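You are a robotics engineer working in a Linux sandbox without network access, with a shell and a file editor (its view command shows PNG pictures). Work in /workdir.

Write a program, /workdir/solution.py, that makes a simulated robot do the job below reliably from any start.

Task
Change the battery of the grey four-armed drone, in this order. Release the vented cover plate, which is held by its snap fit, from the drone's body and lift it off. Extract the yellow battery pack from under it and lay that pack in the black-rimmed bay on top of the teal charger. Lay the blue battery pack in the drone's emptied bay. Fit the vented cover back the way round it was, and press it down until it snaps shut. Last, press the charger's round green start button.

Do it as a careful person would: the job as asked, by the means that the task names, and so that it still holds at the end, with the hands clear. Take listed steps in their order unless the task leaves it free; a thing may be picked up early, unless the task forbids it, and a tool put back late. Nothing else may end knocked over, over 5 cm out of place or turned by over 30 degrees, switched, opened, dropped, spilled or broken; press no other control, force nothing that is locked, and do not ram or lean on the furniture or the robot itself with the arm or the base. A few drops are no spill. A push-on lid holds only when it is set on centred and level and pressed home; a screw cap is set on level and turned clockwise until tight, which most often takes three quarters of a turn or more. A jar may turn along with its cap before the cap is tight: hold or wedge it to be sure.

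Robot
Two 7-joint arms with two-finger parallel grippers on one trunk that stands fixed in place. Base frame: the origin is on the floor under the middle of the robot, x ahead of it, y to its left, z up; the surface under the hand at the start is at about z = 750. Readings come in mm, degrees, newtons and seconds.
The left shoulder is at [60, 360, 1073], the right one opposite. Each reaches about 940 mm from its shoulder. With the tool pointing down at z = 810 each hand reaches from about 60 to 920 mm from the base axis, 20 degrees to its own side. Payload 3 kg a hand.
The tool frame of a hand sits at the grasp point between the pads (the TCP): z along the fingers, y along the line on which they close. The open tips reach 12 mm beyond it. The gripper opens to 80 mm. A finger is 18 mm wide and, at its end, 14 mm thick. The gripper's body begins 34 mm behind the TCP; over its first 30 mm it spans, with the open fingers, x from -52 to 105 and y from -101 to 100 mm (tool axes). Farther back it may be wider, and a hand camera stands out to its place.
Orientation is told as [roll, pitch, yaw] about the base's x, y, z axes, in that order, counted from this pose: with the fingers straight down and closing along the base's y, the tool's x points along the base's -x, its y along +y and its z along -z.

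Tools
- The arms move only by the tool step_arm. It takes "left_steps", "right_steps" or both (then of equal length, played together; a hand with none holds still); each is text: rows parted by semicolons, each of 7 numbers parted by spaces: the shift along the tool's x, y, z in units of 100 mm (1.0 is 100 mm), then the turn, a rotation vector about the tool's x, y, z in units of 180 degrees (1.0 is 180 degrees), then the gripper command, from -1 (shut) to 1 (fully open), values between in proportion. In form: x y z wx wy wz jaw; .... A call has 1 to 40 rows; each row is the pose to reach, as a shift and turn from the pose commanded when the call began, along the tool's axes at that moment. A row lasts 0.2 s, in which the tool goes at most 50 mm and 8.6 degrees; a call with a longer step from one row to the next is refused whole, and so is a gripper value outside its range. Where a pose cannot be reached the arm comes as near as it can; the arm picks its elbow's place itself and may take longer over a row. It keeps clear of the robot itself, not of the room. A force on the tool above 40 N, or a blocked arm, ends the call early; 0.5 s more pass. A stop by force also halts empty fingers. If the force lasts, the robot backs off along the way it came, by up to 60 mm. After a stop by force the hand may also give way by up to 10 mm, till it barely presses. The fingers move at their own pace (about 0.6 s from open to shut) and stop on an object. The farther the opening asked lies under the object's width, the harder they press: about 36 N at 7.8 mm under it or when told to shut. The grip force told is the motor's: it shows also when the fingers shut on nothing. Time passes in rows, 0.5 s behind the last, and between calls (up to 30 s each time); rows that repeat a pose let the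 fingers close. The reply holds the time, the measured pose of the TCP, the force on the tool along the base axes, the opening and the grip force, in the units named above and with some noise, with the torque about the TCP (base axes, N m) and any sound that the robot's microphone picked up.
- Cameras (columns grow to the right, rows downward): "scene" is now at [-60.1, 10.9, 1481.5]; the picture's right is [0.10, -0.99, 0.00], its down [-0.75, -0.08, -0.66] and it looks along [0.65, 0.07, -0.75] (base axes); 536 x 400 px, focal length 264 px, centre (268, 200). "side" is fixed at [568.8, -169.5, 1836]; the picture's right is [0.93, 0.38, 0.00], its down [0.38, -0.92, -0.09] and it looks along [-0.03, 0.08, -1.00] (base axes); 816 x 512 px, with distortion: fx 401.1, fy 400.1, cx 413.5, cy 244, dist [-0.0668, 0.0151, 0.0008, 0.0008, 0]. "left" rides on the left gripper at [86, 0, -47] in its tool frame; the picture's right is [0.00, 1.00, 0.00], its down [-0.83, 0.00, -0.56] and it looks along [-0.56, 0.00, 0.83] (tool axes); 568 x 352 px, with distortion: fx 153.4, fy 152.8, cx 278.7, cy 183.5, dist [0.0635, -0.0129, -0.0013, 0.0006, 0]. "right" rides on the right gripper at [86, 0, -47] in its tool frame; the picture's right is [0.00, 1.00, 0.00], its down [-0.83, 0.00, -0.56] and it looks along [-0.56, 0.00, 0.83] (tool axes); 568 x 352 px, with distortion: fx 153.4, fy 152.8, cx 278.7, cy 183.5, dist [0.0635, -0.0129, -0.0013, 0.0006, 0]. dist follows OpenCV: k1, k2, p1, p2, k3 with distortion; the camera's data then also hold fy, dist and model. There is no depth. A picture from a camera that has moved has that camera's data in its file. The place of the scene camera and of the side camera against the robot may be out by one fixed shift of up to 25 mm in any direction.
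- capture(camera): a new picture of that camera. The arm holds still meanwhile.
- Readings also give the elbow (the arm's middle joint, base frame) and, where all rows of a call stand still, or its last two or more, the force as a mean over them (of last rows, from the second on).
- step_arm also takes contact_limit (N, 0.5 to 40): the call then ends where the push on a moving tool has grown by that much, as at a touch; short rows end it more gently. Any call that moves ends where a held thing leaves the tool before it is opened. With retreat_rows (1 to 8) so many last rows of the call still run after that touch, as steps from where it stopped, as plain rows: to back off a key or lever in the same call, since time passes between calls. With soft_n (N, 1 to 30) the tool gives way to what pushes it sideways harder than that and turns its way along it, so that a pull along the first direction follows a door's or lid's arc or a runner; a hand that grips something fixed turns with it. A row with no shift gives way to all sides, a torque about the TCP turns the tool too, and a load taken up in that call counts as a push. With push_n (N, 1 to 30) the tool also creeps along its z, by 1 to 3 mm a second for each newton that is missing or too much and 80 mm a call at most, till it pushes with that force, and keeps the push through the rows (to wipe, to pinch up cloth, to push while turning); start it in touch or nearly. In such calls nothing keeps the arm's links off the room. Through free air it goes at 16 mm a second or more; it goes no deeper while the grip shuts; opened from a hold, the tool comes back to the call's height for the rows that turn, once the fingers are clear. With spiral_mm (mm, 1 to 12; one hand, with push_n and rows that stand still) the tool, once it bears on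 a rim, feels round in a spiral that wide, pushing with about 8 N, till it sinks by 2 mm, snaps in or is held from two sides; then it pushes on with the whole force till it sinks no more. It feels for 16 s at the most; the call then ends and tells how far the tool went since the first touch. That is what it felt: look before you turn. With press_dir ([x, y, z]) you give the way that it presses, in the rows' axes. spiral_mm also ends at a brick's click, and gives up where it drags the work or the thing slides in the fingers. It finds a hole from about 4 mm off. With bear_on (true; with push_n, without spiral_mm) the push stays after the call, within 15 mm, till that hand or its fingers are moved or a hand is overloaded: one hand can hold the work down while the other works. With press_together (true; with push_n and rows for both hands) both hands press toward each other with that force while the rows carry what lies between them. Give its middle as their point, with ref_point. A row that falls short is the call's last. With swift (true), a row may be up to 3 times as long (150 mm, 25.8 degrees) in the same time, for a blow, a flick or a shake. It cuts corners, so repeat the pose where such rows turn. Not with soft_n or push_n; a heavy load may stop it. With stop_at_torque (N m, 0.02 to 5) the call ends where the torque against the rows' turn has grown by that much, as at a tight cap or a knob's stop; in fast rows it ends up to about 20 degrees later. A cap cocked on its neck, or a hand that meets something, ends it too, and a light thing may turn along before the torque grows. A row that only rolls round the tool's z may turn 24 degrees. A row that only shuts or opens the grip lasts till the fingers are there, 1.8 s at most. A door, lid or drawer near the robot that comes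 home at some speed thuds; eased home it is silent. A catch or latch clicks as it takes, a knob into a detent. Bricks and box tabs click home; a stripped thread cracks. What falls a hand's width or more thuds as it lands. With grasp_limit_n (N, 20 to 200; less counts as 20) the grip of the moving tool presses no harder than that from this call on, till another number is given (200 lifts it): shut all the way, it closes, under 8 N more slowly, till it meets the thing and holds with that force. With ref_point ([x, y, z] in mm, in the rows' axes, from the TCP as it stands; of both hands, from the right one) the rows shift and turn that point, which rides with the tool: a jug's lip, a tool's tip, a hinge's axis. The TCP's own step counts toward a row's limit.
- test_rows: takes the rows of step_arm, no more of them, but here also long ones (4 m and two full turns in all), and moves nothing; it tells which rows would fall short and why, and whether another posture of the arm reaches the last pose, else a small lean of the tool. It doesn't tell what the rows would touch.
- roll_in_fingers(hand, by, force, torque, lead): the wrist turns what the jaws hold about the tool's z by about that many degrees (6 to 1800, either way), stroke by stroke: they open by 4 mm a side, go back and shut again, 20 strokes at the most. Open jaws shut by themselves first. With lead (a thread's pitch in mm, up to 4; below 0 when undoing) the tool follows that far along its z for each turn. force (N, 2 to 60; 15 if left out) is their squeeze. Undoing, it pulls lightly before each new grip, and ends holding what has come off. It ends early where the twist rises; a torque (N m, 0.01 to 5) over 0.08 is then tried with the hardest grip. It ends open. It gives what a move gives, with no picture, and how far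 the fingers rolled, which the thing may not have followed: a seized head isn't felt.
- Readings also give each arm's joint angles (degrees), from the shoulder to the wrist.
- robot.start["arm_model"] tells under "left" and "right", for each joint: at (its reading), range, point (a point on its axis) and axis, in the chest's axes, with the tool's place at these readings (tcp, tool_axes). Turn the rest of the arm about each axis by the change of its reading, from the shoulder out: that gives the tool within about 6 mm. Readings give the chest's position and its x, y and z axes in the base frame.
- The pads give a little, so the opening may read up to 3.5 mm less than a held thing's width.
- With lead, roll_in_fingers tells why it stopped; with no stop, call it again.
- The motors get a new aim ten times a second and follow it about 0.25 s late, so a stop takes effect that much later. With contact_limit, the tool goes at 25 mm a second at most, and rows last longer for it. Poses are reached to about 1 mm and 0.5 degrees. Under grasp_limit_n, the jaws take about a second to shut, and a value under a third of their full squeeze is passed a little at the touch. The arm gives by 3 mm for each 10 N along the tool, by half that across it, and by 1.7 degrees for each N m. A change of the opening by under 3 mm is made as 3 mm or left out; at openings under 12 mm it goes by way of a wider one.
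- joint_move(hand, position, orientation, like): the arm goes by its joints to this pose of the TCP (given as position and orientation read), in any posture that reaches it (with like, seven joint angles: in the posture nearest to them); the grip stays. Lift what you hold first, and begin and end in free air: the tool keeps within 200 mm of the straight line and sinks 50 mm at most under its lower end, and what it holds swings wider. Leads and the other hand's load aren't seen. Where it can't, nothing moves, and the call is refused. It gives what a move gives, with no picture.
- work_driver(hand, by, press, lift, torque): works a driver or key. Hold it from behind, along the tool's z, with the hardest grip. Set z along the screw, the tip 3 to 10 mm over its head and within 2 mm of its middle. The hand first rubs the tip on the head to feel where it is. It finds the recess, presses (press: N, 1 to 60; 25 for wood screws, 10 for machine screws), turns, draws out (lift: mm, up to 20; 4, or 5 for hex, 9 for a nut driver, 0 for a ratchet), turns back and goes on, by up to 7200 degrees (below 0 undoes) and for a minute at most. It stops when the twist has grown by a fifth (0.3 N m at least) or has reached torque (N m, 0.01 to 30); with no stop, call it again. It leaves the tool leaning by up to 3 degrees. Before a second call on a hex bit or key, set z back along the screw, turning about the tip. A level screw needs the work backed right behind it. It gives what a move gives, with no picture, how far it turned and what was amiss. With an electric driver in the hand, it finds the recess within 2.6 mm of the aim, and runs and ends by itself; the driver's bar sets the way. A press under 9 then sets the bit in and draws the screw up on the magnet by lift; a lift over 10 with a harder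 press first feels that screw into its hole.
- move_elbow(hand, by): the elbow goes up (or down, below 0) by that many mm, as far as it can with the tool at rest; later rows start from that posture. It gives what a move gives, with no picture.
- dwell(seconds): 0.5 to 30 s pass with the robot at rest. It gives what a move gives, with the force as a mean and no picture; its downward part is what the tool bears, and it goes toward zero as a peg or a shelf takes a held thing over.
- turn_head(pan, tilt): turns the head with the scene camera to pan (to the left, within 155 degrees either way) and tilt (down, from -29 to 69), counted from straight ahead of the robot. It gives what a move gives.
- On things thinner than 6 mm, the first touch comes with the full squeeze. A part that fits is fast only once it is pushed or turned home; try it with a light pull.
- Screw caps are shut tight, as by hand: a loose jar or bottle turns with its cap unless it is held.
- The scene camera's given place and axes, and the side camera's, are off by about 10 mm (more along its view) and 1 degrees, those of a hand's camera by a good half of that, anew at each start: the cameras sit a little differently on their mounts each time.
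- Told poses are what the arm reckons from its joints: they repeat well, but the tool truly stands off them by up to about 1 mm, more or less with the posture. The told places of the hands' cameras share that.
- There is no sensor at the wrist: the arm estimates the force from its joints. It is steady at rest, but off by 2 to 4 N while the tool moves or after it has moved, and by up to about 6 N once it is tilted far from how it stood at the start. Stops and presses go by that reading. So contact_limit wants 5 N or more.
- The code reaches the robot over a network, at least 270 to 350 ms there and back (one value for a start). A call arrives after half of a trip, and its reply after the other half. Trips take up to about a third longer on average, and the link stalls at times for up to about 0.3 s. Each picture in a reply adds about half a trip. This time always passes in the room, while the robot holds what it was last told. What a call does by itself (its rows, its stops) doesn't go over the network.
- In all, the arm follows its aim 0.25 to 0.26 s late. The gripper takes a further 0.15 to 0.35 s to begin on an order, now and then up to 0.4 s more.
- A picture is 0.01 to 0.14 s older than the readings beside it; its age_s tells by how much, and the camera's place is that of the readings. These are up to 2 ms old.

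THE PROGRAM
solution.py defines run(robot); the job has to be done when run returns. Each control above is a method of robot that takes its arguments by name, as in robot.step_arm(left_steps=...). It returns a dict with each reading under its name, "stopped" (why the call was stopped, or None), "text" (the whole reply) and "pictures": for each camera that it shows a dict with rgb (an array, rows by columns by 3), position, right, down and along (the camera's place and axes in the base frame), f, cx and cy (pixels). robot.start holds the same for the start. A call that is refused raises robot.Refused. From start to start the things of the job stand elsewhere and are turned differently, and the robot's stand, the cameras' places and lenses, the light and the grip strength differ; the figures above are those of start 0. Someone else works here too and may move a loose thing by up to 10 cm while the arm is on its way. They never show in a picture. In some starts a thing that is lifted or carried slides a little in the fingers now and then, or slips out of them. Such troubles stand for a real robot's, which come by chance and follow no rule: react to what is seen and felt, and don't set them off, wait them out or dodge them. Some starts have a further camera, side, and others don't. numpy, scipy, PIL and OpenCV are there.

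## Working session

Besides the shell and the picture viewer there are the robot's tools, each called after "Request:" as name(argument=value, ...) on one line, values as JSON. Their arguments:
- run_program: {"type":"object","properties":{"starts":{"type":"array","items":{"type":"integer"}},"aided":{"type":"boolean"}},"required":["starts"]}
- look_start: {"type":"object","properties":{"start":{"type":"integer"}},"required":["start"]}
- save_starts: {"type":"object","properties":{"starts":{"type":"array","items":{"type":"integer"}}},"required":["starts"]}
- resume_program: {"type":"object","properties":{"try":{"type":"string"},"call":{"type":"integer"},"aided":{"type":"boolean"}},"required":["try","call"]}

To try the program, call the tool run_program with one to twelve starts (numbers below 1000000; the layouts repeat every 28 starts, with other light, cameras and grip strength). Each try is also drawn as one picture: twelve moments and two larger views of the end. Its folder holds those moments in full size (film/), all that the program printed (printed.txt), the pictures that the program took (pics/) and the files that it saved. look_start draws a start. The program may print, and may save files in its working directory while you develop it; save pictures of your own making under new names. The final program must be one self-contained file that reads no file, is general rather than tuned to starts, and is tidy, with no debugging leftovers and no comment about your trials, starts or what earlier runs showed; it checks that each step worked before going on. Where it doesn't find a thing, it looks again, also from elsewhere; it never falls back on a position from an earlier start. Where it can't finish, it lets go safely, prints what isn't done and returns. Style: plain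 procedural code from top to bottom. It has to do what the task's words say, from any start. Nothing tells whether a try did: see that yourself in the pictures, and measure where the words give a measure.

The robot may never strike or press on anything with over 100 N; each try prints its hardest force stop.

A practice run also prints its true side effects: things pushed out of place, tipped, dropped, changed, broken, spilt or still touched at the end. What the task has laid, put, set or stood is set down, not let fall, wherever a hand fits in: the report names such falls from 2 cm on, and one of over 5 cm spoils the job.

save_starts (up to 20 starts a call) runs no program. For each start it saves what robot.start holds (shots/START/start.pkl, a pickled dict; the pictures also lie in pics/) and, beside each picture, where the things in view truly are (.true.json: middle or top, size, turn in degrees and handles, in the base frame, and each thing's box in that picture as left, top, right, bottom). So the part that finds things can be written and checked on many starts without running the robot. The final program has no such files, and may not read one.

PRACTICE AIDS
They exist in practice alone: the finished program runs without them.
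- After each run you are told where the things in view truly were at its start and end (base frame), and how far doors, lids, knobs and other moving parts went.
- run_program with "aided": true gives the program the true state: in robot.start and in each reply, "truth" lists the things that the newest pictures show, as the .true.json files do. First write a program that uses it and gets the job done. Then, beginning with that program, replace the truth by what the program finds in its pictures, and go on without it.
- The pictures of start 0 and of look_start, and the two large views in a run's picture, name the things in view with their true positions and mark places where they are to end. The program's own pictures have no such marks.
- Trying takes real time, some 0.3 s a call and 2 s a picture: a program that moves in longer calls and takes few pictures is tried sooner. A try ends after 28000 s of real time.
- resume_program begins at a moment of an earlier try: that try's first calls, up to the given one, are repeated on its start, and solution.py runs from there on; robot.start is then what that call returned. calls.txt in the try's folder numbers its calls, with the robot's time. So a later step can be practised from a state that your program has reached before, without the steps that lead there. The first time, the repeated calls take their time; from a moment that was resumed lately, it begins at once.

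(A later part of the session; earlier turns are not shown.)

View /workdir/v/a.png

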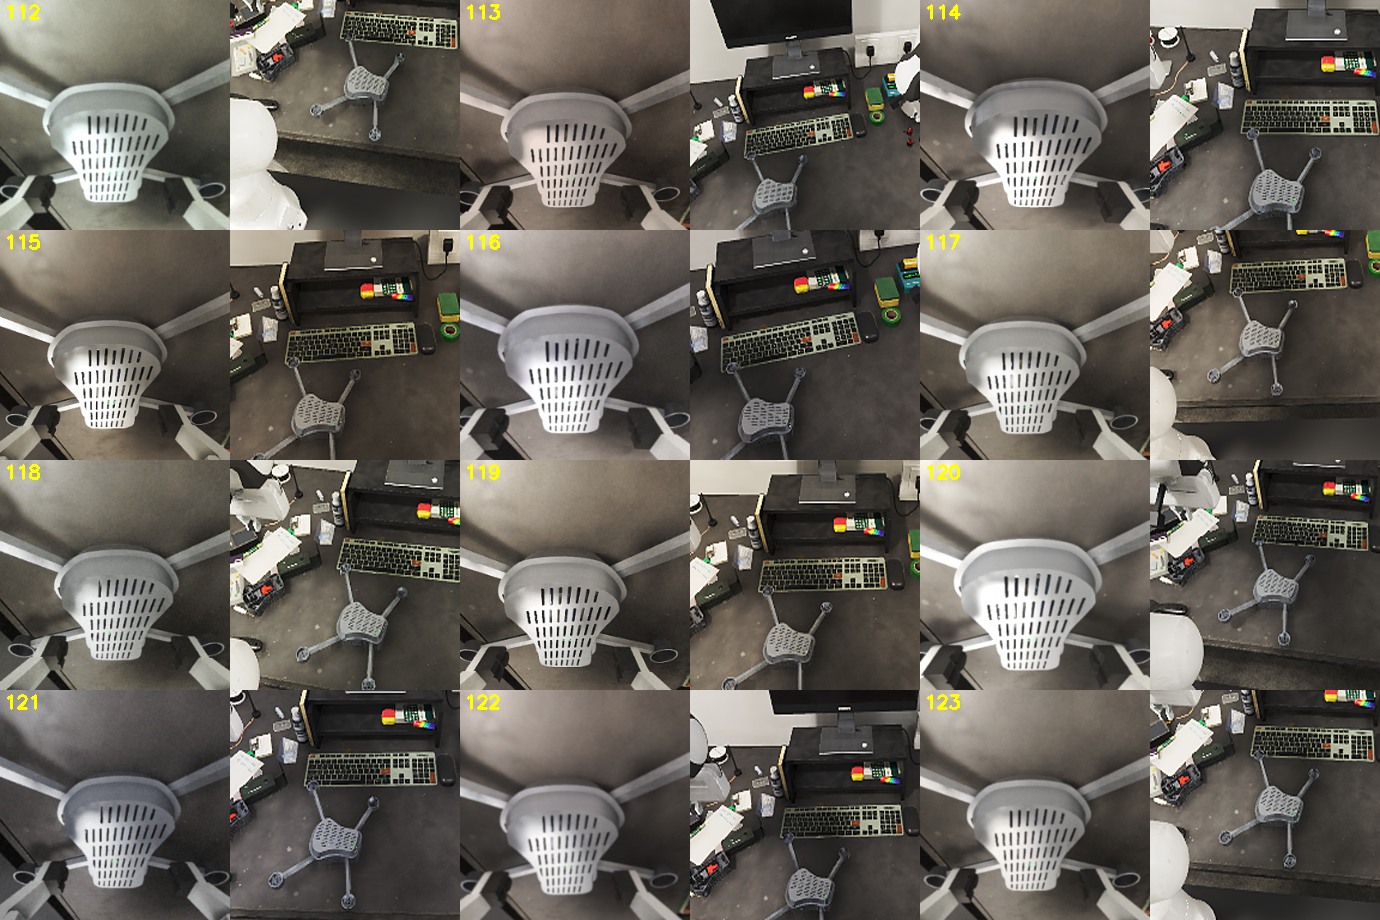

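View /workdir/runs/059_start123/film.png

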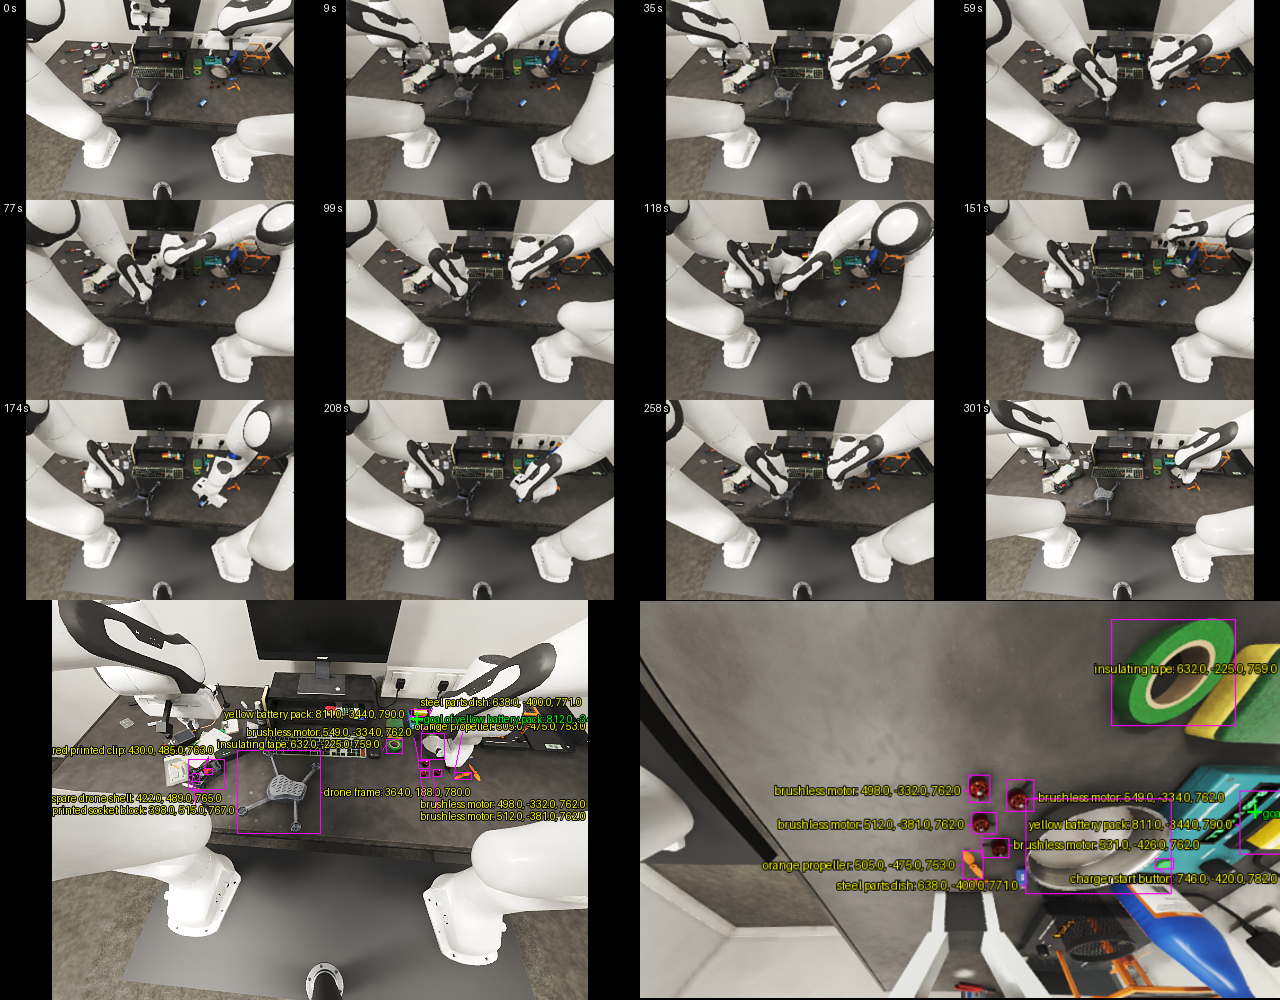

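```bash
cd /workdir && cmp solution.py dev/final_b.py && echo identical && wc -l solution.py && python3 -c "import ast;ast.parse(open('solution.py').read());print('parses')" && grep -nE "open\(|truth|pickle|imwrite|np\.load|np\.save" solution.py || echo "no file access or truth use found"
```

```text
identical
1152 solution.py
parses
no file access or truth use found
```

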